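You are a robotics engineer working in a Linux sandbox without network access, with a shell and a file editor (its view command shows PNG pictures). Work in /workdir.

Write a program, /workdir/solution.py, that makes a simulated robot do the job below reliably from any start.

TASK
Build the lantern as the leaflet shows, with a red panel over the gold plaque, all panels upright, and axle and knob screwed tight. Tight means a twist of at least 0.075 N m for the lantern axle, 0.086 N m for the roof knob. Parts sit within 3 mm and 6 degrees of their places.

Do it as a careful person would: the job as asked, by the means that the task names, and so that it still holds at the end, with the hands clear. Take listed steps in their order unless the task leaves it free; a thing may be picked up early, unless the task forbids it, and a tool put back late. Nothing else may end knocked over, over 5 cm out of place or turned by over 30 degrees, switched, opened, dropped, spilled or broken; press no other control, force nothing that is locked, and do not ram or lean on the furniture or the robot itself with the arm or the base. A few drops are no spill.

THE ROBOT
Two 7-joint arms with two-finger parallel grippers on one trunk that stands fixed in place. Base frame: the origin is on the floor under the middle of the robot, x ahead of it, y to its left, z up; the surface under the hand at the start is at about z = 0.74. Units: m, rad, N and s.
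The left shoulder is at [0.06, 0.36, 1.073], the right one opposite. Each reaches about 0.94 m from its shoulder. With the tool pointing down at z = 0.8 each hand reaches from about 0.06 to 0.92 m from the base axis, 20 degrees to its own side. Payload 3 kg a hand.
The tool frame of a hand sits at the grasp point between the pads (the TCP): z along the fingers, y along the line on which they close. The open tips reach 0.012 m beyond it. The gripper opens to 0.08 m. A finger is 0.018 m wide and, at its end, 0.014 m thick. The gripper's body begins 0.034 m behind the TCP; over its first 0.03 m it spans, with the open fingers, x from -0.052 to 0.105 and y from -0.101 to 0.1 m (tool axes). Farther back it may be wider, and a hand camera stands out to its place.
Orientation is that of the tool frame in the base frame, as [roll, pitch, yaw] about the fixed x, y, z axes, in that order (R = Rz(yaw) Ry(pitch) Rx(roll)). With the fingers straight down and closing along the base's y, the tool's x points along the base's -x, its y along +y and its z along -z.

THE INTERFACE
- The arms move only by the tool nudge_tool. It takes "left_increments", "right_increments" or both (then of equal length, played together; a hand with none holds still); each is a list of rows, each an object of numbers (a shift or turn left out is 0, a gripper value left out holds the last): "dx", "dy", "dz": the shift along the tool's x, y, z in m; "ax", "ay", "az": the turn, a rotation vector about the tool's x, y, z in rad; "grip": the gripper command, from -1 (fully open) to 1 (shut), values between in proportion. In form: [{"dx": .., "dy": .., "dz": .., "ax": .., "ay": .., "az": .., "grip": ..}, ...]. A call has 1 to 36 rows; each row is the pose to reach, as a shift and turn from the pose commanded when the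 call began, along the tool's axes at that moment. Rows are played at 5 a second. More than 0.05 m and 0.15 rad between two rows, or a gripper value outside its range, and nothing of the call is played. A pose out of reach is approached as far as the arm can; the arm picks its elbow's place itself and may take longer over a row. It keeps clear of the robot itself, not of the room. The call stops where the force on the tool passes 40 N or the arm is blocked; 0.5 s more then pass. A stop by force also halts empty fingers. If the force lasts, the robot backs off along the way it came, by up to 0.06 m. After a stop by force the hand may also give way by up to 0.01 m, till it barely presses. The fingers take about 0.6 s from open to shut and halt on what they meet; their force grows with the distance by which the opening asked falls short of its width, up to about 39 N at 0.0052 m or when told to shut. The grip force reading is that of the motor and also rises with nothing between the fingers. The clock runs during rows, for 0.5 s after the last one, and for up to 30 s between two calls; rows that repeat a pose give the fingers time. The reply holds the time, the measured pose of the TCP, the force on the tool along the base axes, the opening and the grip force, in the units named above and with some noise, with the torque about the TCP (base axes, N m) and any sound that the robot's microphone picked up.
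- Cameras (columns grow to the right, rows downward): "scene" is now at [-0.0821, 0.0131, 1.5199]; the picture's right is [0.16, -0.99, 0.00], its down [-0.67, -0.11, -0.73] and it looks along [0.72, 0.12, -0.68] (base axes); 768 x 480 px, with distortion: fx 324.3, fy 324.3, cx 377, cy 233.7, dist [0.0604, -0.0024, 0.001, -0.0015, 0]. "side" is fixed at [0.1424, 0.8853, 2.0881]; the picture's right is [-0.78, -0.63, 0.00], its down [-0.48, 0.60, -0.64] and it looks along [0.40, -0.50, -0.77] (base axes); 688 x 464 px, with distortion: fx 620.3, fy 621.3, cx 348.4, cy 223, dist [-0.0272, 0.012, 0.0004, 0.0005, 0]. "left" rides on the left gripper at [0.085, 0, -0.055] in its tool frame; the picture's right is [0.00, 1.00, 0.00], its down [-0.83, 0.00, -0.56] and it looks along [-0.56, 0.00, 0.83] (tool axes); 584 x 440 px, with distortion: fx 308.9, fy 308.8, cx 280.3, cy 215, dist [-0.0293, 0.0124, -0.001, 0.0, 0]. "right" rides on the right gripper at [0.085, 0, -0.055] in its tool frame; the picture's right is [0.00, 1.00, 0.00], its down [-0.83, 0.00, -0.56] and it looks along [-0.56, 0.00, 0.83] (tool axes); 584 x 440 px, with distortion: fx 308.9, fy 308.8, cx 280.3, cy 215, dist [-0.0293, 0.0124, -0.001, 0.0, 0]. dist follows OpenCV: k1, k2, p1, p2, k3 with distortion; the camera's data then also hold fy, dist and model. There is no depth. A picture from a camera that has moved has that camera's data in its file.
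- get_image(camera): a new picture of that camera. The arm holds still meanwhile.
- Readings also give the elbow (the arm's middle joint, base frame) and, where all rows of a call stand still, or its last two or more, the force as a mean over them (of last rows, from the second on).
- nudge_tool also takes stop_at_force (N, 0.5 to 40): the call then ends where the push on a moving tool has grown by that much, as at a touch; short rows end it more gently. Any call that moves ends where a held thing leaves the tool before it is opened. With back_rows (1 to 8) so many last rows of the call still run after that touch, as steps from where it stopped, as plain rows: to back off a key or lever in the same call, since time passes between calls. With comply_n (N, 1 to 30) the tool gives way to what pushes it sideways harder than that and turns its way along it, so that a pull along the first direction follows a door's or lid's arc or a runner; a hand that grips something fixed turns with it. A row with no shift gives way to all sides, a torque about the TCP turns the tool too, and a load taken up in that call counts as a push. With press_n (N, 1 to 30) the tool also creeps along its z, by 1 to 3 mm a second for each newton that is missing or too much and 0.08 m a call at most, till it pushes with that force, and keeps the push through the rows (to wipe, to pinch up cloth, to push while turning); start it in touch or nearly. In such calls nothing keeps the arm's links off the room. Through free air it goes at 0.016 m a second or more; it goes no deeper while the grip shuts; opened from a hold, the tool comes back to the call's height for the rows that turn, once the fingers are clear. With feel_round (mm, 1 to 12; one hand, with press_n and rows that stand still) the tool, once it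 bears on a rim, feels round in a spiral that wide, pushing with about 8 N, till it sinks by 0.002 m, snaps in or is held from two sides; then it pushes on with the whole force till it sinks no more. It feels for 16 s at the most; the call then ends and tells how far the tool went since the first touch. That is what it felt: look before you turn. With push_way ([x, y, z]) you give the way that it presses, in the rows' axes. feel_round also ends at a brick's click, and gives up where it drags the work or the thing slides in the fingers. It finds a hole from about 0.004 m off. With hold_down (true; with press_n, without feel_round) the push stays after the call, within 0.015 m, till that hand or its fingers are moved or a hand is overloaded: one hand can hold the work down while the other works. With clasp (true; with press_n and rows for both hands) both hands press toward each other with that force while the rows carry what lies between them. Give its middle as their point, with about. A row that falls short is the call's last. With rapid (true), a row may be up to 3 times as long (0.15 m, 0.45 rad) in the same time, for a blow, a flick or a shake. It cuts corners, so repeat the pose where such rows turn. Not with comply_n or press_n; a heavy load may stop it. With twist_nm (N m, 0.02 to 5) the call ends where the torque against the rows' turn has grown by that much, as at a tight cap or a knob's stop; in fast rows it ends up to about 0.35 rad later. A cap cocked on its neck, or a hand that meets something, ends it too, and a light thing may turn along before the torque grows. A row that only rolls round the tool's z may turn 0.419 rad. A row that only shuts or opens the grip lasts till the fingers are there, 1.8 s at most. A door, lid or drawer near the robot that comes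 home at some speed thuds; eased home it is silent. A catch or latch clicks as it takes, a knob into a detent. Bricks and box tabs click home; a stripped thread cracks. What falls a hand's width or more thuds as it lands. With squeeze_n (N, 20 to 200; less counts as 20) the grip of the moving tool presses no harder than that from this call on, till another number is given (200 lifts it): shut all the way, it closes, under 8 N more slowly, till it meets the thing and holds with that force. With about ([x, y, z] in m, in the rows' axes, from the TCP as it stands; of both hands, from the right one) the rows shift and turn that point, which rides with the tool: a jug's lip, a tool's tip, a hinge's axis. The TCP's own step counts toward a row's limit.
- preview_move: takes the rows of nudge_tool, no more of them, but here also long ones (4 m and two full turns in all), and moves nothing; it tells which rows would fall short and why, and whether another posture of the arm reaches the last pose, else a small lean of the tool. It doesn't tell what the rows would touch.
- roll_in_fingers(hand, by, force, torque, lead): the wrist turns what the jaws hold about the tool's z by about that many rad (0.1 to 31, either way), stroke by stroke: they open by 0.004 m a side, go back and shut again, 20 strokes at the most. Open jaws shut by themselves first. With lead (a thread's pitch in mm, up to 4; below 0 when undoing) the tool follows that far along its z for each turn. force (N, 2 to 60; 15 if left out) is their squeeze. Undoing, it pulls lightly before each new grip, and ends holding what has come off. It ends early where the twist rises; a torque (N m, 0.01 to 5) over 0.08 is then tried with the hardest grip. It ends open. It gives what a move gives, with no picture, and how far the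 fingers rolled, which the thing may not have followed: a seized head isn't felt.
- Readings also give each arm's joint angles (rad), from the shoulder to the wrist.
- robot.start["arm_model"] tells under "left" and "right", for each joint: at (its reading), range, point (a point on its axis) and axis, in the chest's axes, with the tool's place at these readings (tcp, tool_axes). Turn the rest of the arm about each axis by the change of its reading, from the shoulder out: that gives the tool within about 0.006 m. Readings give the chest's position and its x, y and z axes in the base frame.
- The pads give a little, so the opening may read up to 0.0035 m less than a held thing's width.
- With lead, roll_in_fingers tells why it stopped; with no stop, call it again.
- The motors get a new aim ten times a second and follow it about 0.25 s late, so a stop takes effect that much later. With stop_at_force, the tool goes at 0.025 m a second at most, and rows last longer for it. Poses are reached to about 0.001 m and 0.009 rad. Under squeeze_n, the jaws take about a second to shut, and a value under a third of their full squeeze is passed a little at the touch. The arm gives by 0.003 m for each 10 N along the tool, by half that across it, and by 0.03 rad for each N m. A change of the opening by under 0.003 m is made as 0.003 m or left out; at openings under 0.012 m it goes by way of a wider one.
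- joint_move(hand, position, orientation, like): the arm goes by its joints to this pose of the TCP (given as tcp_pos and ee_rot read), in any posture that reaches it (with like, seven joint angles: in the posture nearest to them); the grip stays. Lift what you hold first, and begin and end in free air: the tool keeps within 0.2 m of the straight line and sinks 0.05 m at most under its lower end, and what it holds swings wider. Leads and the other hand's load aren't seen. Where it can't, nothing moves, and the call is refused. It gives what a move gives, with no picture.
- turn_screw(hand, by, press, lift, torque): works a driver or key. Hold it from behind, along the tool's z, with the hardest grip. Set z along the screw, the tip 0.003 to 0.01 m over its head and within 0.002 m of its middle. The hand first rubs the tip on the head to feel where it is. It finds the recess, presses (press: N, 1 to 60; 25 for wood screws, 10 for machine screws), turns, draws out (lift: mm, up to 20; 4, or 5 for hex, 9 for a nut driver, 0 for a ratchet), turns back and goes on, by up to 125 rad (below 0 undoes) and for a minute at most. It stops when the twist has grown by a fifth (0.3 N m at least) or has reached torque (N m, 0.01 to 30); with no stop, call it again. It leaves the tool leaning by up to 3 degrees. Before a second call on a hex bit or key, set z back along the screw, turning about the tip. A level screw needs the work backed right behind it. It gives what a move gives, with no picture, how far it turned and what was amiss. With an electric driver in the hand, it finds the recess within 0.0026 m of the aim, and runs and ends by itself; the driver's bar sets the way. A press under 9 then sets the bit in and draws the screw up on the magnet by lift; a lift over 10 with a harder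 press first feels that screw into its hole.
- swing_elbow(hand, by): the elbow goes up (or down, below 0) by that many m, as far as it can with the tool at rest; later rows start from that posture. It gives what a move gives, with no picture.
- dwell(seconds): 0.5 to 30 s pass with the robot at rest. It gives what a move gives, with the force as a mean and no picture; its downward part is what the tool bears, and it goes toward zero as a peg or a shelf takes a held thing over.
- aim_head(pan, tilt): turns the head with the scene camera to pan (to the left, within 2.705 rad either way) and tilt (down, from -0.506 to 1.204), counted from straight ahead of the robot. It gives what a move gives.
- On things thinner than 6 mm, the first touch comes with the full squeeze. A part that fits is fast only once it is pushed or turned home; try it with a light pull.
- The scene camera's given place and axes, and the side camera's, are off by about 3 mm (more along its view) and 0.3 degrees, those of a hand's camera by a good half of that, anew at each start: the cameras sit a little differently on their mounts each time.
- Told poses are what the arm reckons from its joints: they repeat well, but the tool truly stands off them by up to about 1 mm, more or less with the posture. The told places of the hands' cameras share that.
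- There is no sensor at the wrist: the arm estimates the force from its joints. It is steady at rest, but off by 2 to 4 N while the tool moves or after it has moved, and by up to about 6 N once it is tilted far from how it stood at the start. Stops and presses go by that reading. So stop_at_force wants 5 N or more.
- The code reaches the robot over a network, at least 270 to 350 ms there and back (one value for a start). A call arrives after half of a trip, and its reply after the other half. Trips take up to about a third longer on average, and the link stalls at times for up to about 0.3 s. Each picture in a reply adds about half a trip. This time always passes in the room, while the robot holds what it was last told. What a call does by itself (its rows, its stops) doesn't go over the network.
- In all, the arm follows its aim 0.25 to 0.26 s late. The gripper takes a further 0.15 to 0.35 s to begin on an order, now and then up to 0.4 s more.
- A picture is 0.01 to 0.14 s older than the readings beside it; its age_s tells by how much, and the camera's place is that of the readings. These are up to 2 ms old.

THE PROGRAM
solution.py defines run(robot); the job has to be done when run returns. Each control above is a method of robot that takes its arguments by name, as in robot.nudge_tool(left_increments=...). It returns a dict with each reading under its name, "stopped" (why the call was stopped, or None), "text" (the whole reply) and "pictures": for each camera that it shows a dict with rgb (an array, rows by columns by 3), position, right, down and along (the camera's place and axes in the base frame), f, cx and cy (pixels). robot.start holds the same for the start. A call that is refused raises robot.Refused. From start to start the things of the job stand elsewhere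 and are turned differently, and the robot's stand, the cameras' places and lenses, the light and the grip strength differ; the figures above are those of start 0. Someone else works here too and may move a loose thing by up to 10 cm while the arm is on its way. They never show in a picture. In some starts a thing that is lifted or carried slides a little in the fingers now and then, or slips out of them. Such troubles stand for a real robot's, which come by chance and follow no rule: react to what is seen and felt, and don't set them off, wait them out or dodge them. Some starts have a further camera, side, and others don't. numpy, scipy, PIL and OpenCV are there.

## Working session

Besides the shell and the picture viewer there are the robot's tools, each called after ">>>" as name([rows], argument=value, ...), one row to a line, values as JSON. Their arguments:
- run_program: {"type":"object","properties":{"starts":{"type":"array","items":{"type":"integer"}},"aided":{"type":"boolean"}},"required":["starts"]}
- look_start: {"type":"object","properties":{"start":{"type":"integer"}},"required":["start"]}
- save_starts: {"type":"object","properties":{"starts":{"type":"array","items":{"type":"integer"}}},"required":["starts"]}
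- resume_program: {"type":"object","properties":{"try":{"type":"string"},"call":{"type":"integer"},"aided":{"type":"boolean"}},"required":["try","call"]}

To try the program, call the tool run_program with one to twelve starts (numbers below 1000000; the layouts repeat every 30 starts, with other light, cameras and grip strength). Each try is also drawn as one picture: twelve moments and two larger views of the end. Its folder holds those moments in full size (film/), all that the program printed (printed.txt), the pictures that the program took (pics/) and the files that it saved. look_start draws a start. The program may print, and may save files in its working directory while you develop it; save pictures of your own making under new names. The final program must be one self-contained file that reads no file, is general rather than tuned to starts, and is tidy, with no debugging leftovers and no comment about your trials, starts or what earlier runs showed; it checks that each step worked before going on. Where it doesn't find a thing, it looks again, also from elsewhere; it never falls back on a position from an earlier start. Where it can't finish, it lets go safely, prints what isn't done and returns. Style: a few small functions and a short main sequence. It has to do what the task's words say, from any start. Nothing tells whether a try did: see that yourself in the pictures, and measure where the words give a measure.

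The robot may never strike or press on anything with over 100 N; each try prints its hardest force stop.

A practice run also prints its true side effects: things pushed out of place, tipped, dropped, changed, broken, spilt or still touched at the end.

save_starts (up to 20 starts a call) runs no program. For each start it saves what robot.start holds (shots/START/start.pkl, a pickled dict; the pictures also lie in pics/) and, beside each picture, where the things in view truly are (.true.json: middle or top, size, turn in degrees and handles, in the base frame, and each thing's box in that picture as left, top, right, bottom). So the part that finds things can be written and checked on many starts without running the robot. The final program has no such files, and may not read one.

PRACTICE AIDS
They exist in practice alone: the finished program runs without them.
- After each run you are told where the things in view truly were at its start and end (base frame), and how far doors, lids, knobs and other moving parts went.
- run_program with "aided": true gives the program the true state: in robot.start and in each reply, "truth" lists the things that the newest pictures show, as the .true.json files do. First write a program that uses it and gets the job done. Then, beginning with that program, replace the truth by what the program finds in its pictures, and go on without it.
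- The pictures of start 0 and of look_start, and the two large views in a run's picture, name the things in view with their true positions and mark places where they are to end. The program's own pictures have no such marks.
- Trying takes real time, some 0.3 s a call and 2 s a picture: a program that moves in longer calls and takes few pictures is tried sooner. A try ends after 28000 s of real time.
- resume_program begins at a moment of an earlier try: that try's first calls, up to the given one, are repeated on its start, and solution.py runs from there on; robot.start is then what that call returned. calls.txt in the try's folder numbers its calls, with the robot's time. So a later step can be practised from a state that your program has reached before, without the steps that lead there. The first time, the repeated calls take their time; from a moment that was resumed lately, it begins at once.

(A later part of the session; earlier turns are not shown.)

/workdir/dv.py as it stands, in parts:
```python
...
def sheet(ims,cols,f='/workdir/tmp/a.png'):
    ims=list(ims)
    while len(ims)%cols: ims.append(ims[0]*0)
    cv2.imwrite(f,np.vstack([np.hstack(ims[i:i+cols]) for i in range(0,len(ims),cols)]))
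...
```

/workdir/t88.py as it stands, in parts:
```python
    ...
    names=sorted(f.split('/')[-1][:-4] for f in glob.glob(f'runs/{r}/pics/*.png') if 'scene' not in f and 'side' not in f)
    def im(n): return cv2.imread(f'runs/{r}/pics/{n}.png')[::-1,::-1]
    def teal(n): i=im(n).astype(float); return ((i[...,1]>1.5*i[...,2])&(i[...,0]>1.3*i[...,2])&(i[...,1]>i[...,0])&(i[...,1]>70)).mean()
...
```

```bash
cd /workdir && cat src/j_steps.py src/z_dev.py; cat cs.py
```

```text
# ---------------------------------------------------------------- the steps

def on_axis(z, yaws=ROUND):
    return [standing((0, 0, z), yaw) for yaw in yaws]


def working_spot(scene):
    """Where the base should stand for both hands to reach all round it, with a clear way there."""
    here = scene.base.pose.p
    reach = np.max([norm(GRID[..., :2] - hand.shoulder[:2]) for hand in scene.hands], 0)
    if reach[cells(here[None])] < 0.695:
        return here
    gap = distance_to(relief([thing for thing in scene.others(scene.base) if thing.name in ("block", "comb", "roof")]) > 0)
    spots = GRID.reshape(-1, 3)
    narrowest = np.min([gap[cells(here + part * (spots - here))] for part in np.linspace(0.15, 1, 12)], 0).reshape(gap.shape)
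    cost = (norm(GRID[..., :2] - here[:2]) + 8 * (reach - 0.675).clip(0) + 60 * (reach - 0.695).clip(0)
            + 6 * (0.135 - gap).clip(0) + 40 * (0.115 - narrowest).clip(0)
            + 12 * (0.1 - scene.table_edge).clip(0) + 100 * (0.08 - scene.table_edge).clip(0))
    return at(spots[cost.argmin()], TABLE)


def see_knob(scene, knob):
    scene.busy = knob
    if not knob.fallen:
        views = look_over(scene, knob, [(0.16, 0.4), (0.25, 0.2)])
        spot, _ = Map(views).search(*LOOKS["knob"][:2], near(knob.pose.p, 0.04))
        pose, share = fit_knob(views, knob, spot.p)
        if share < scene.bar(0.4):
            raise Trouble("the knob isn't seen where it was")
        knob.pose = pose


def stand_up(scene, knob, allowed):
    """Turns the lying knob nearly upright, in a grip that leans one way at first and the other way after.

    Where it lies badly for that, it is only laid down on a better spot.
    """
    spots, room = free_spots(scene, knob, allowed), Room(scene.others(knob))
    grips = [Grip((-0.004, 0, 0.013), down(yaw, lean), knob.width) for yaw, lean in ((PI, 1.03), (0, -0.73))]
    places = [standing(spot + 0.0025 * Z, yaw) @ Pose((0, 0, 0), turn(0.19 * Y)) for spot in spots for yaw in ROUND[::2]]
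    with suppress(OutOfReach):
        return shift(scene, knob, *scene.plan(knob, places, grips))
    ways = [(hand, grip) for hand in scene.hands for grip in grips if any(room.cost(hand, place @ grip, grip.opening) < 9 for place in places)]
    for limit in (4, 9):
        handy = [pose for pose in same_way_up(knob, spots) if any(room.cost(hand, pose @ grip, 0.047) < limit for hand, grip in ways)]
        with suppress(OutOfReach):
            return shift(scene, knob, *scene.plan(knob, handy, knob.lying_grips))
    move_aside(scene, knob, allowed & ~near(knob.pose.p, 0.1))


def clear_way(scene, here, goal):
    """Takes the small parts off the way of the base, and the knob well away from where the lantern will stand."""
    off_way, knob = distance_to_way(here, goal), scene.things["knob"]

    def in_the_way(part):
        return off_way[cells(part.pose.p[None])] < min(0.155, norm((part.pose.p - here)[:2]) - 0.005)
    for part in filter(in_the_way, map(scene.things.get, ("drum", "lamp"))):
        move_aside(scene, part, off_way > 0.19)
    if off_way[cells(knob.pose.p[None])] < 0.2:
        with suppress(() if in_the_way(knob) else OutOfReach):
            see_knob(scene, knob)
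            (stand_up if is_lying(knob) else move_aside)(scene, knob, off_way > 0.24)


def bring_base_near(scene):
    for hand in scene.hands:
        lay_down(scene, hand)
    for _ in range(3):
        here, goal = scene.base.pose.p, working_spot(scene)
        clear_way(scene, here, goal)
        if norm((goal - here)[:2]) < 0.008:
            return
        scene.busy = None
        drag(scene, scene.base, [at(here + 0.05 * unit(goal - here), TABLE + 0.022)], at(goal - here, 0))
        survey(scene)


def fit_axle(scene, axle):
    mount(scene, axle, on_axis(0.022), base_shape, entry=0.038, hover=0.012, depth=0.024)
    views = views_round(scene, scene.nearest_hand(axle), axle)
    see_lantern(scene, views, base_shape, axle.seat.p)
    axle.pose, _ = best_fit(views, axle.shape, axle.pose, (0.006, 0.006, 0.003, 0.01, 0.01, 0))
    if norm((axle.pose.p - scene.base.pose.p)[:2]) > 0.004:
        raise Trouble("the axle isn't on its stud")
    scene.plaque_known = False  # the base may turn with the axle
    screw(scene, axle)


def thread_on(scene, part, z, hover):
    """Threads a part on the axle as far as the gripper can go, and lets it slide home."""
    marks = group((base_shape, Pose((0, 0, 0))), (partial(tip_shape, low=0.06), Pose(0.022 * Z)))
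    mount(scene, part, on_axis(z), marks, AXLE_TOP, hover, depth=AXLE_TOP - 0.026 - part.grips[0].p[2])


def set_post(scene, post, socket):
    seats = [standing(at(SOCKET * heading(SIXTHS[socket]), 0.01), SIXTHS[socket] + a) for a in SIXTHS[::2]]
    mount(scene, post, seats, base_shape, entry=0.022, hover=0.035, depth=0.01)


def set_panel(scene, panel, side):
    angle = SIXTHS[side] + PI / 6
    middle = at(SOCKET * 0.866 * heading(angle), 0.023)
    posts = [(post_shape, post.seat) for post in scene.parts("post") if post.seat and norm((post.seat.p - middle)[:2]) < 0.05]
    mount(scene, panel, [standing(middle, angle + a) for a in (PI / 2, -PI / 2)], group((base_shape, Pose((0, 0, 0))), *posts),
          entry=0.149, hover=0.02, depth=AXLE_TOP - 0.027 - 0.113)


def put_roof(scene, roof):
    """The roof hides the lantern, so the hand that will bring it looks there first."""
    seats = on_axis(0.1395, SIXTHS)
    if not scene.holder(roof) and norm((roof.pose.p - scene.base.pose.p)[:2]) > 0.05:
        hand, grip, place = plan_pick(scene, roof, [scene.base.pose @ seat for seat in seats])
        scene.travel(hand, (place @ grip).shifted(0.06 * Z), 0.05)
        marks = group((partial(tip_shape, low=0.12), Pose(0.022 * Z)), *[(post_shape, post.seat) for post in scene.parts("post")])
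        see_lantern(scene, [hand.look().without(*hand.hiding())], marks, AXLE_TOP * Z)
        take(scene, roof, hand, grip)
    mount(scene, roof, seats, None, AXLE_TOP, hover=0.015, depth=0.1395)


def ready_knob(scene, knob):
    """Has the knob stand upright on the table."""
    for hand in scene.hands:
        lay_down(scene, hand)
    for _ in range(5):
        see_knob(scene, knob)
        if not is_lying(knob):
            return
        stand_up(scene, knob, ~near(scene.base.pose.p, 0.19))
    raise Trouble("the knob doesn't stand up")


def screw_knob(scene, knob):
    if not knob.seat and not any(hand.held and hand.grip in knob.grips for hand in scene.hands):
        ready_knob(scene, knob)
    marks = group((roof_shape, scene.things["roof"].seat), (partial(tip_shape, low=0.174), Pose(0.022 * Z)))
    mount(scene, knob, on_axis(0.194), marks, AXLE_TOP, hover=0.025, depth=0.202)
    screw(scene, knob)


# dev logging (written to log.txt, never part of the final build)
import sys, time, pickle, traceback, builtins
np.set_printoptions(precision=4, suppress=True, linewidth=200)
_log = open('log.txt', 'w'); _n = [0, 0.0]; _truth = {}
def L(*a): builtins.print(f'[{_n[0]} {_n[1]:.0f}s]', *a, file=_log, flush=True)
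def print(*a):
    L('PRINT', *a)
    if not str(a[0]).startswith('done'): builtins.print(f'[{_n[0]} {_n[1]:.0f}s]', *[str(x)[:110] for x in a])
class Spy:
    def __init__(s, r): s.r = r; s.start = r.start; s.Refused = r.Refused
    def __getattr__(s, k):
        def f(**kw):
            _n[0] += 1
            try: rep = getattr(s.r, k)(**kw)
            except s.Refused as e: L(k, 'REFUSED', e); raise
            _n[1] = rep.get('time', _n[1])
            for t in rep.get('truth', []) or []: _truth[(t['name'], _n[0], tuple(t['centre']))] = t
            if k == 'get_image': L('pic', kw['camera']); return rep
            h = kw.get('hand') or ('left' if 'left_increments' in kw else 'right')
            rows = kw.get(h + '_increments', [])
            o = {a: b for a, b in kw.items() if 'increments' not in a and a not in ('hand', 'push_way', 'like', 'orientation', 'position')}
            ex = [l[:110] for l in rep['text'].split('\n') if l and not l.startswith(('left_', 'right_', 'time', 'chest', 'head', 'stopped')) and 'joints allow' not in l and 'stops so far' not in l]
            if k[:4] == 'roll': L(list(rep)[-8:], rep.get('fingers rolled'))
            L(k[:5], h[0], len(rows), o or '', rep[h + '_tcp_pos'], 'F', rep[h + '_ft_force'], 'o', rep[h + '_opening'], rep[h + '_finger_force'], 'q', np.round(rep[h + '_joint angles'], 1), (rep['stopped'] or '')[:120], *ex)
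            return rep
        return f
def _wrapfit(name):
    f = globals()[name]
    def g(views, shape, pose, *a, **k):
        r = f(views, shape, pose, *a, **k)
        if name == 'best_fit':
            nm = getattr(shape, '__name__', None) or getattr(getattr(shape, 'func', None), '__name__', '')
            L('  fit', sys._getframe(1).f_code.co_name, nm, r[0].p, 'd', ((r[0].p - pose.p) * 1e3).round(1), (rotvec(r[0].R @ pose.R.T) * 1e3).round(), f'share {r[1]:.2f}')
        else: L('  knob', r[0].p, r[0].R[:, 2].round(2), f'share {r[1]:.2f}')
        return r
    globals()[name] = g
_wrapfit('best_fit'); _wrapfit('fit_knob')
_search = Map.search
def _s(self, probes, yaws, allowed=1):
    r = _search(self, probes, yaws, allowed); L('  search', [k for k, v in LOOKS.items() if v[0] is probes], r[0].p, f'yaw {r[0].yaw:.2f} score {r[1]:.2f}'); return r
Map.search = _s
_plan = Scene.plan
def _p(self, part, places, grips):
    t = time.time(); h, g, p = _plan(self, part, places, grips); room = Room(self.others(part)); w = g.opening
    L('  plan', part.name, h.name, g.p, g.width, 'twists %.2f %.2f' % (h.twist(part.pose @ g), h.twist(p @ g)), 'stretch %.3f %.3f' % (h.stretch(part.pose @ g), h.stretch(p @ g)), 'cost %.1f %.1f' % (room.cost(h, part.pose @ g, w), room.cost(h, p @ g, w)), 'lean %.2f' % np.arccos(-(part.pose @ g).R[2, 2].clip(-1, 1)), p.p, f'{time.time() - t:.1f}s')
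    return h, g, p
Scene.plan = _p
def _trace(name):
    f = globals()[name]
    def g(*a, **k):
        L('>', name, *[x.name for x in a if hasattr(x, 'name')]); r = f(*a, **k)
        if name == 'locate': L('  located', a[1].pose @ a[1].middle, a[1].pose.R[2].round(2), 'axis', a[1].pose.R[:, 2].round(2))
        if name in ('hunt', 'fit_any_way'): P = r if name == 'hunt' else r[0]; L('  ' + name, P @ a[2].middle, P.R[:, 2].round(2), '' if name == 'hunt' else round(r[1], 2))
        return r
    globals()[name] = g
for _x in 'locate hunt fit_any_way hand_over draw_free recover lay_down survey take screw stand_up drag'.split(): _trace(_x)
_attempt = attempt; _k = [0]
def _pp(P): return P and (P.p, P.R)
def attempt(scene, kind, step):
    st = dict(k=_k[0], n=_n[0], things={k: (_pp(t.pose), t.slot, _pp(t.seat)) for k, t in scene.things.items()}, err=[h.camera_error for h in scene.hands], plaque=scene.plaque_known,
              more={k: (t.play, t.fallen) for k, t in scene.things.items()},
              edge=None if scene.bare is None else np.packbits(scene.table_edge > 0), bare=None if scene.bare is None else np.packbits(scene.bare))
    pickle.dump(st, open(f'state_{_n[0]:04d}.pkl', 'wb')); _k[0] += 1
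    return _attempt(scene, kind, step)
DROPS = {}; ONLY = None; _dice = [None]
_follow = Hand.follow
def _f(self, way, goal, **o):
    key = self.held and next((k for k in DROPS if k in self.held.name and DROPS[k] > 0), None)
    if key and len(way) > 12 and 'hand_over' not in [f.name for f in traceback.extract_stack()] and self.pose.p[2] < 0.97 and _dice[0].random() < 0.8:
        DROPS[key] -= 1; i = int(len(way) * _dice[0].uniform(0.05, 0.9)); way = [self.within_reach(p) for p in way]
        self.move(self.pose.shifted(0.025 * Z), *way[:i + 1], **o); held, self.held = self.held, None
        builtins.print(f'[{_n[0]}] DROP', held.name, (self.pose @ self.hold).p.round(3)); L('DROP', held.name)
        self.move(*way[i + 1:i + 5], opening=self.opening + 0.012, **o); self.shut(); self.held = held
        raise Trouble('injected drop')
    return _follow(self, way, goal, **o)
Hand.follow = _f
MISS = {}
_line_up = line_up
def line_up(scene, hand, seat, *a):
    key = next((k for k in MISS if k in hand.held.name and MISS[k]), None)
    if key:
        d = MISS[key].pop(0); seat = seat @ Pose(np.r_[d, 0] / 1e3); builtins.print(f'[{_n[0]}] MISS', hand.held.name, d); L('MISS', d)
    return _line_up(scene, hand, seat, *a)
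_recover = recover; CAP = 1900
def recover(scene, new_grip):
    if _n[1] > CAP: raise scene.robot.Refused('dev time cap')
    return _recover(scene, new_grip)
_run = run; RESUME = None
def run(robot):
    global STEPS, Scene
    _dice[0] = np.random.default_rng(int(abs(robot.start['pictures']['scene']['f'] if 'scene' in robot.start['pictures'] else 1) * 1000))
    for k in DROPS: DROPS[k] = int(DROPS[k] + _dice[0].random())
    if RESUME:
        st = pickle.loads(RESUME); _n[0] = st['n']; _k[0] = st['k']; STEPS = STEPS[st['k']:]
        class R2:
            start = dict(robot.start, pictures={h: robot.get_image(camera=h)['pictures'][h] for h in ('left', 'right')})
        sc = Scene(R2); spy = Spy(robot); sc.robot = spy; sc.plaque_known = st['plaque']; _n[0] += 2
        for h, e in zip(sc.hands, st['err']): h.camera_error = e; h.robot = spy
        for k, (p, slot, seat) in st['things'].items(): t = sc.things[k]; t.pose = p and Pose(*p); t.slot = slot; t.seat = seat and Pose(*seat); t.play, t.fallen = st['more'][k]
        un = lambda b: np.unpackbits(b)[:GRID[..., 0].size].reshape(GRID.shape[:2]) > 0
        top = un(st['edge']); sc.table_edge = distance_to(~top) + .01 * top; sc.bare = un(st['bare']); Scene = lambda r: sc
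    if ONLY: STEPS = [s for s in STEPS if __import__('re').search(ONLY, s[0])]
    try: _run(Spy(robot))
    except Exception: L(traceback.format_exc()); raise
    finally: builtins.print('end at call', _n[0], 'time', _n[1])
# cases from the logs
from hs import *
RUNS=[f.split('/')[1] for f in sorted(glob.glob('runs/02[89]*/log.txt')+glob.glob('runs/03[1-9]*/log.txt')+glob.glob('runs/04*/log.txt'))]
def lines(run):
    out=[]
    for l in open(f'runs/{run}/log.txt'):
        m=re.match(r'\[(\d+) \d+s\] (.*)',l)
        if m: out.append((int(m.group(1)),m.group(2)))
    return out
def nums(s): return np.array([float(x) for x in re.findall(r'-?\d+\.?\d*(?:e-?\d+)?',s)])
def fitline(l):
    m=re.match(r'\s*fit (\S+) (\S+) \[([^\]]*)\] d \[([^\]]*)\] \[([^\]]*)\] share (\S+)',l)
    return m and dict(fn=m.group(1),shape=m.group(2),p=nums(m.group(3)),d=nums(m.group(4))/1e3,r=nums(m.group(5))/1e3,share=float(m.group(6)))
def takes(kind):
    """(run, name, [above call, between call], [held calls], opening)"""
    for run in RUNS:
        L=lines(run); cur=None
        for c,l in L:
            if l.startswith('> take') or l.startswith('> recover') or 'PRINT done' in l:
                if cur and len(cur['see'])>0: yield cur
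                cur=None
                if l.startswith('> take') and kind in l: cur=dict(run=run,name=' '.join(l.split()[2:-1]),hand=l.split()[-1],call=c,see=[],held=[],lant=[])
            f=fitline(l)
            if cur and f:
                key={'fit_standing':'see','<genexpr>':'see','see_held':'held','see_lantern':'lant'}.get(f['fn'])
                if key and c not in [x[0] for x in cur[key]]: cur[key].append((c,f))
        if cur and cur['see']: yield cur
import contextlib,io
def seen_groups(kind,which=(0,1),least=.45,limit=40):
    G=[]
    for t in takes(kind):
        sc=scene_at(t['run'],t['call']); part=sc.things[t['name']]
        if part.fallen or part.pose is None or part.pose.R[2,2]<.99: continue
        for k in which:
            if k>=len(t['see']): continue
            c,f=t['see'][k]
            if abs(f['p'][2]-part.pose.p[2])>.003 or norm(f['p']-part.pose.p)>.015: continue
            v=VC(t['run'],c); v=fingers(v,part.grips[0].opening); P=Pose(at(f['p'],TABLE+(part.slot[1][2] if part.slot else 0)),part.pose.R)
            P,s=fit_standing([v],part.shape,part.play,P,.002)
            if s>least: G.append(([v],P,(.002,.002,.0004,*part.play),s,f['share'],t['run'],c))
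    return G[::max(1,len(G)//limit)]
def lantern_cases():
    for run in RUNS:
        name=None
        for c,l in lines(run):
            if l.startswith('> take'): name=' '.join(l.split()[2:-1])
            f=fitline(l)
            if f and f['fn']=='see_lantern': yield run,c,name,f
def lantern_case(run,c,name,f):
    """scene, masked view, logged base pose"""
    sc=scene_at(run,c); v=VC(run,c); part=sc.things[name]; B=standing(at(f['p'],TABLE),sc.base.pose.yaw+f['r'][2])
    held=[fitline(l) for k,l in lines(run) if k==c and 'see_held' in l]
    hide=[v.tool@finger(part.width if held else .05,s) for s in(1,-1)]
    if held:
        yaw=bearing(v.tool.R[:,1])-PI/2; hide+=[standing(held[0]['p'],yaw)@b for b in part.bodies]
    return sc,v.without(*hide),B,(held[0]['p'] if held else None)
class H: pass
def held_case(run,c,name,yaw=None,off=(0,0,0),pv=0):
    h=H(); h.held=all_things()[name]; v=VC(run,c); h.pose=v.tool
    res=[]
    for g in ([h.held.grips[yaw]] if yaw is not None else h.held.grips[:2] if 'post' in name else h.held.grips[:1]):
        hold=Pose(off,turn(pv*Y))@g.inverse(); res.append((fit([v],h.held.shape,h.pose@hold,(.001,.001,.001,.004,.01,.02),h.pose)[1],hold))
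    h.hold=max(res,key=lambda r:r[0])[1]; return h,v
def draw_hits(v,shape,P,sc=3,reach=2):
    pts,tg,c=map(np.concatenate,zip(*shape(P.inverse()@v.camera.p))); n,gap,w,seen=find_edges(v,P@pts,tg@P.R.T,c,reach)
    ok=(abs(gap)<1.2)&(w>.3); im=draw(v,v.rgb,(P@pts)[ok],sc); im=draw(v,v.rgb,(P@pts)[~ok&seen],sc,(255,0,255),im); return im,v.project(P@pts)
def hits_crop(v,shape,P,size,sc=3,pad=10):
    im,q=draw_hits(v,shape,P,sc); a=np.clip(q.min(0)-pad,0,None)*sc; b=(q.max(0)+pad)*sc; im=im[int(a[1]):int(b[1]),int(a[0]):int(b[0])][::-1,::-1]
    w,h=size; k=min(w/im.shape[1],h/im.shape[0]); im=cv2.resize(im,None,fx=k,fy=k,interpolation=cv2.INTER_AREA)[:h,:w]; o=np.zeros((h,w,3),np.uint8); o[:im.shape[0],:im.shape[1]]=im; return o
```

```bash
cd /workdir && ls runs/039_start258/pics | grep png | tr '\n' ' ' | tail -c 2600; echo; sed -n '285,312p' runs/039_start258/calls.txt | tr '\n' ';'; cat hs.py | head -60; cat src/f_hand.py | sed -n 1,110p
```

```text
000_left.png 000_right.png 000_scene.png 000_side.png 003_left.png 004_right.png 006_scene.png 010_right.png 013_right.png 017_right.png 024_right.png 026_right.png 030_right.png 046_left.png 047_right.png 048_scene.png 052_left.png 055_left.png 059_left.png 067_left.png 070_left.png 072_left.png 075_left.png 081_left.png 083_left.png 090_left.png 092_left.png 096_left.png 097_right.png 098_scene.png 101_right.png 103_right.png 107_right.png 113_right.png 115_right.png 117_right.png 122_right.png 127_right.png 131_left.png 133_left.png 138_left.png 145_left.png 147_left.png 149_left.png 154_left.png 160_left.png 163_left.png 165_left.png 170_left.png 175_left.png 177_left.png 179_left.png 183_left.png 188_left.png 190_left.png 192_left.png 205_left.png 206_right.png 209_left.png 210_right.png 214_left.png 215_right.png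 216_scene.png 219_left.png 221_left.png 225_left.png 227_left.png 229_left.png 234_left.png 242_left.png 245_right.png 247_right.png 253_left.png 255_left.png 257_left.png 268_left.png 275_left.png 279_right.png 281_right.png 293_left.png 294_right.png 298_left.png 299_right.png 302_left.png 303_right.png 304_scene.png 307_right.png 309_right.png 311_right.png 318_right.png 320_right.png 323_right.png 329_right.png 331_right.png 333_right.png 339_right.png 341_right.png 345_right.png 354_left.png 355_right.png 358_left.png 359_right.png 362_left.png 363_right.png 364_scene.png 367_right.png 369_right.png 371_right.png 377_right.png 379_right.png 382_right.png 387_right.png 389_right.png 393_right.png 402_left.png 403_right.png 406_left.png 407_right.png 410_left.png 411_right.png 412_scene.png 415_right.png 417_right.png 419_right.png 432_left.png 433_right.png 436_left.png 437_right.png 440_left.png 441_right.png 442_scene.png 445_right.png 447_right.png 449_right.png 463_left.png 464_right.png 467_left.png 468_right.png 471_left.png 472_right.png 473_scene.png 476_right.png 478_right.png 480_right.png 493_left.png 494_right.png 498_left.png 499_right.png 502_left.png 503_right.png 504_scene.png 507_right.png 509_right.png 511_right.png 524_left.png 525_right.png 528_left.png 529_right.png 533_left.png 534_right.png 535_scene.png 538_right.png 540_right.png 542_right.png 
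285 817.3 s nudge_tool;286 821.2 s nudge_tool;287 821.5 s get_image;288 825.7 s nudge_tool;289 826.0 s get_image;290 830.4 s nudge_tool;291 830.8 s get_image;292 840.5 s nudge_tool;293 843.5 s nudge_tool;294 847.5 s nudge_tool;295 850.9 s nudge_tool;296 853.6 s nudge_tool;297 853.9 s get_image;298 857.8 s nudge_tool;299 858.1 s get_image;300 864.1 s nudge_tool;301 865.6 s nudge_tool;302 865.9 s get_image;303 870.0 s nudge_tool;304 871.2 s nudge_tool;305 873.1 s nudge_tool;306 874.1 s nudge_tool;307 875.4 s nudge_tool;308 879.8 s nudge_tool;309 883.0 s nudge_tool;310 886.2 s nudge_tool;311 886.5 s get_image;312 887.0 s get_image;# scene_at(run, call): a Scene with the state saved at or before this call
from dv import *
class Fake:
    def __init__(s,n=0): s.start=pickle.load(open(f'/workdir/shots/{n}/start.pkl','rb'))
def scene_at(run,call):
    f=[f for f in sorted(glob.glob(f'/workdir/runs/{run}*/state_*.pkl')) if int(f[-8:-4])<=call][-1]; st=pickle.load(open(f,'rb')); sc=Scene(Fake())
    for k,(p,slot,seat) in st['things'].items(): t=sc.things[k]; t.pose=p and Pose(*p); t.slot=slot; t.seat=seat and Pose(*seat); t.play,t.fallen=st['more'][k]
    if st['edge'] is not None:
        un=lambda b:np.unpackbits(b)[:GRID[...,0].size].reshape(GRID.shape[:2])>0
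        top=un(st['edge']); sc.table_edge=distance_to(~top)+.01*top; sc.bare=un(st['bare'])
    sc.plaque_known=st['plaque']; return sc
def fingers(v,opening=.08): return v.without(*[v.tool@finger(opening,s) for s in(1,-1)])
def views_of(run,calls):
    out=[]
    for c in calls:
        v=VC(run,c); out.append(v if 'scene' in picname(run,c) else fingers(v))
    return out
def plan_pic(sc,part=None,marks=(),k=3):
    im=np.dstack([(sc.table_edge>0)*90+sc.bare*60]*3).astype(np.uint8); h=relief(sc.others(part)); im[h>0]=np.c_[(h[h>0]-.74)*1200,255-(h[h>0]-.74)*1200,0*h[h>0]+80].clip(0,255)
    if part: im[relief([part])>0]=(0,0,255)
    for m in marks: im[cells(m[None])]=(255,255,255)
    return cv2.resize(im[20:200,30:-30][::-1,::-1].copy(),None,fx=k,fy=k,interpolation=0)
# ---------------------------------------------------------------- a hand

def finger(opening, side):
    sections = (0.009, 0.014, 0.012), (0.01, 0.017, -0.011), (0.011, 0.028, -0.036)
    return np.array([(s * x, side * (opening / 2 + y), z) for s in (1, -1) for x, thick, z in sections for y in (0, thick)])


BALL = np.vstack([ring(np.sin(a), -np.cos(a), 1 + int(20 * np.sin(a))) for a in np.linspace(0, 1.8, 7)])
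GRIPPER = np.vstack([lattice(np.linspace(-0.02, 0.02, 4), np.linspace(-0.1, 0.1, 16), [-0.036]),
                     lattice((-0.03, 0.03), np.linspace(-0.1, 0.1, 14), (-0.055, -0.08, -0.11)),
                     lattice((-0.052, -0.04), (-0.016, 0, 0.016), (-0.046, -0.066, -0.086)),
                     [(x, y, z) for y in (-0.0125, 0, 0.0125) for x, z in
                      ((0.09, -0.052), (0.107, -0.072), (0.073, -0.063), (0.058, -0.075), (0.043, -0.085))]])


class Hand:
    def __init__(self, robot, name):
        self.robot, self.name, self.side = robot, name, 1 if name == "left" else -1
        self.shoulder = np.array([0.06, 0.36 * self.side, 1.073])
        self.aside = Pose((0.42, 0.5 * self.side, 1.12), down(0))
        self.held = self.hold = self.grip = None  # the part in the fingers, its pose in the tool frame, the grip on it
        self.read(robot.start)
        self.aim, self.failed_aims = self.pose, []
        view = View(robot.start["pictures"][name])
        self.mount = self.pose.inverse() @ view.camera
        pads, _ = best_fit([view], pads_shape, self.pose, [0.003] * 3 + [0] * 3, self.pose)
        self.camera_error = (self.pose.p - pads.p) @ view.camera.R

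    def read(self, reply):
        self.pose = Pose(reply[self.name + "_tcp_pos"], Rotation.from_euler("xyz", reply[self.name + "_ee_rot"]).as_matrix())
        self.opening = reply[self.name + "_opening"]
        self.angles = list(reply[self.name + "_joint angles"])
        return reply

    def look(self):
        picture = self.robot.get_image(camera=self.name)["pictures"][self.name]
        self.pose = View(picture).camera @ self.mount.inverse()
        return View(picture, self.camera_error)

    @property
    def bodies(self):
        """The fingers, the gripper's body and the camera, in the tool frame."""
        return [finger(self.opening, 1), finger(self.opening, -1),
                box(0.025, 0.1, -0.036, -0.15), box(0.052, 0.04, -0.046, -0.2), box(0.054, 0.014, -0.05, -0.09) + 0.054 * X]

    def hiding(self):
        """The bodies that ride in front of the hand's camera."""
        return [self.pose @ body for body in self.bodies[:2] + ([self.hold @ b for b in self.held.bodies] if self.held else [])]

    def twist(self, tool, near=None):
        """How far the wrist is turned at this pose of the tool."""
        near = -self.side * PI / 4 if near is None else near
        return near + wrap(bearing(tool.R[:, 1]) - PI / 2 - bearing(tool.p - self.shoulder) - near)

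    def joints(self, tool):
        """The places of the last two joints."""
        last = tool @ (0, 0, -0.207)
        outward = np.cross(np.cross(tool.R[:, 2], last - self.shoulder), tool.R[:, 2])
        return last, last - 0.088 * unit(outward)

    def stretch(self, tool):
        return norm(self.joints(tool)[1] - self.shoulder)

    def bend(self, tool):
        """The sine of the wrist's bend toward the robot; it bends only a little the other way."""
        line = self.joints(tool)[1] - self.shoulder
        upper, fore, length = 0.3266, 0.3928, norm(line)
        pitch = np.arccos(line[2] / length) + np.arccos(min((length ** 2 + fore ** 2 - upper ** 2) / (2 * length * fore), 1)) + 0.212
        return tool.R[:, 2] @ (np.cos(pitch) * heading(bearing(line)) - np.sin(pitch) * Z)

    def wrist(self, tool):
        """Points on the underside of the wrist."""
        last, before = self.joints(tool)
        forearm = before + 0.09 * unit(self.shoulder + 0.3 * Z - before)
        balls = (tool @ (0, 0, -0.14), 0.05), (last, 0.062), (before, 0.068), (forearm, 0.068)
        return np.vstack([middle + radius * BALL for middle, radius in balls])

    def body(self, tool, opening):
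        """Points on the underside of the fingers, the gripper and the wrist."""
        return [tool @ np.vstack([finger(opening, 1), finger(opening, -1)]), tool @ GRIPPER, self.wrist(tool)]

    def failure(self, what):
        """Notes that the last aim was a bad one."""
        self.failed_aims.append(self.aim)
        return Trouble(f"the {self.name} hand {what}")

    def nudge(self, rows, **options):
        reply = self.read(self.robot.nudge_tool(**{self.name + "_increments": rows}, **options))
        stopped = reply["stopped"] or ""
        if self.held and (self.opening < self.grip.width / 2 or "left the tool" in stopped):
            raise Trouble(f"the {self.held.name} has slipped out of the fingers")
        if stopped and not ("press_n" in options or "stop_at_force" in options and "changed by" in stopped):
            raise self.failure(stopped)
        return stopped

    def move(self, *poses, opening=None, pace=0.045, **options):
        """Goes through these poses of the tool; tells why it stopped short, if it did."""
        poses, grip = list(poses), {} if opening is None else {"grip": float(1 - min(opening, 0.08) / 0.04)}
        self.aim = poses[-1]
        for _ in range(6):
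            rows, last = [], self.pose
            while poses and len(rows) < 35:
                count = int(max(norm(poses[0].p - last.p) / pace, norm(rotvec(last.R.T @ poses[0].R)) / 0.135)) + 1
                last = between(last, poses[0], 1 / count)
                step = self.pose.inverse() @ last
                rows.append(dict(zip(("dx", "dy", "dz", "ax", "ay", "az"), np.r_[step.p, rotvec(step.R)].tolist()), **grip))
                if count == 1:
                    poses.pop(0)
                if norm(rotvec(step.R)) > 2.9:
                    break
```

```bash
cd /workdir && cat > t90.py <<'E'
from cs import *
r='039_start258'
A=[]
for n in '279_right 281_right 294_right 307_right 309_right 311_right 318_right 320_right 323_right 329_right 331_right 333_right 339_right 341_right 345_right 367_right 369_right 371_right 377_right 387_right'.split():
    o=cv2.resize(cv2.imread(f'runs/{r}/pics/{n}.png')[::-1,::-1],(400,301),interpolation=cv2.INTER_AREA); cv2.putText(o,n,(5,18),0,.55,(0,0,255),2); A.append(o)
sheet(A,4)
E
python t90.py; cat dv.py | head -50; sed -n '255,286p' runs/039_start258/calls.txt | tr '\n' ';'
```

```text
import pickle,glob,json,re,sys,time
for f in sorted(glob.glob('/workdir/src/[a-y]_*.py')): exec(compile(open(f).read(),f,'exec'))
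from geo import load
np.set_printoptions(precision=4,suppress=True,linewidth=160)
def truth(s):
    seen={}
    for f in sorted(glob.glob(f'/workdir/shots/{s%30}/pics/*.true.json')):
        for t in json.load(open(f))['things']: seen[(t['name'],tuple(t['centre']))]=t
    return lambda n:[t for t in seen.values() if n in t['name']]
def draw(v,rgb,samples,sc=2,col=(0,255,0),im=None,g=0.7):
    if im is None: im=cv2.resize((255*(rgb[:,:,::-1]/255.)**g).astype(np.uint8),None,fx=sc,fy=sc,interpolation=cv2.INTER_CUBIC)
    for q,s in zip(v.project(samples[0]),samples[3]):
        if s: cv2.circle(im,(int((q[0]+.5)*sc*16-8),int((q[1]+.5)*sc*16-8)),16,col,-1,cv2.LINE_AA,4)
    return im
import functools
@functools.cache
def cal(run,hand): return camera_error(load(run,'000_'+hand)) if hand in('left','right') else np.zeros(3)
def V(run,name):
    p=load(run,name); v=View(p,cal(run,name.split('_')[1])); v.rgb=p['rgb']; return v
def crop(v,samples,sc=3,pad=15,size=None,g=0.7):
    im=draw(v,v.rgb,samples,sc,g=g); q=v.project(samples[0]); a=np.clip(q.min(0)-pad,0,None)*sc; b=(q.max(0)+pad)*sc
    im=im[int(a[1]):int(b[1]),int(a[0]):int(b[0])][::-1,::-1]
    if size:
        k=size/max(im.shape[:2]); im=cv2.resize(im,None,fx=k,fy=k,interpolation=cv2.INTER_AREA)[:size,:size]; o=np.zeros((size,size,3),np.uint8); o[:im.shape[0],:im.shape[1]]=im; return o
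    return im
def sheet(ims,cols,f='/workdir/tmp/a.png'):
    ims=list(ims)
    while len(ims)%cols: ims.append(ims[0]*0)
    cv2.imwrite(f,np.vstack([np.hstack(ims[i:i+cols]) for i in range(0,len(ims),cols)]))
def samples(shape,pose,v):
    pts=np.concatenate([e[0] for e in shape(pose.inverse()@v.camera.p)]); return pose@pts
def draw(v,rgb,pts,sc=2,col=(0,255,0),im=None,g=0.7):
    if im is None: im=cv2.resize((255*(rgb[:,:,::-1]/255.)**g).astype(np.uint8),None,fx=sc,fy=sc,interpolation=cv2.INTER_CUBIC)
    for q in v.project(pts): cv2.circle(im,(int((q[0]+.5)*sc*16-8),int((q[1]+.5)*sc*16-8)),18,col,-1,cv2.LINE_AA,4)
    return im
def crop(v,pts,sc=3,pad=15,size=None,g=0.7):
    im=draw(v,v.rgb,pts,sc,g=g); q=v.project(pts); a=np.clip(q.min(0)-pad,0,None)*sc; b=(q.max(0)+pad)*sc
    im=im[int(a[1]):int(b[1]),int(a[0]):int(b[0])][::-1,::-1]
    if size:
        w,h=(size,size) if np.isscalar(size) else size
        k=min(w/im.shape[1],h/im.shape[0]); im=cv2.resize(im,None,fx=k,fy=k,interpolation=cv2.INTER_AREA)[:h,:w]; o=np.zeros((h,w,3),np.uint8); o[:im.shape[0],:im.shape[1]]=im; return o
    return im
def V(run,name):
    p=load(run,name); h=name.split('_')[1]
    has=glob.glob(f'/workdir/runs/{run}*/pics/000_left.png')
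    v=View(p,cal(run if has else '010',h)); v.rgb=p['rgb']; v.tool=View(p).camera@MOUNT.inverse(); return v
def tilt_of(P): return rotvec(P.R)
def gfit(groups,shape,k0,ks,reaches=(5,3,3,2,2,2)):
    """groups: [(views,pose,spread)]; shape(eye,k). joint fit of shape params and poses"""
    k0=np.array(k0,float); ks=np.array(ks,float); n=len(k0); N=n+6*len(groups); x=np.zeros(N)
255 717.0 s get_image;256 719.8 s nudge_tool;257 722.3 s nudge_tool;258 722.6 s get_image;259 723.1 s get_image;260 727.1 s nudge_tool;261 730.8 s nudge_tool;262 731.1 s get_image;263 731.7 s get_image;264 732.2 s get_image;265 750.9 s nudge_tool;266 754.7 s nudge_tool;267 755.0 s get_image;268 759.3 s nudge_tool;269 759.6 s get_image;270 763.9 s nudge_tool;271 764.2 s get_image;272 774.2 s nudge_tool;273 778.3 s nudge_tool;274 782.7 s nudge_tool;275 786.1 s nudge_tool;276 790.6 s nudge_tool;277 791.0 s get_image;278 795.2 s nudge_tool;279 795.6 s get_image;280 801.7 s nudge_tool;281 803.2 s nudge_tool;282 803.5 s get_image;283 811.1 s nudge_tool;284 814.4 s nudge_tool;285 817.3 s nudge_tool;286 821.2 s nudge_tool;
```

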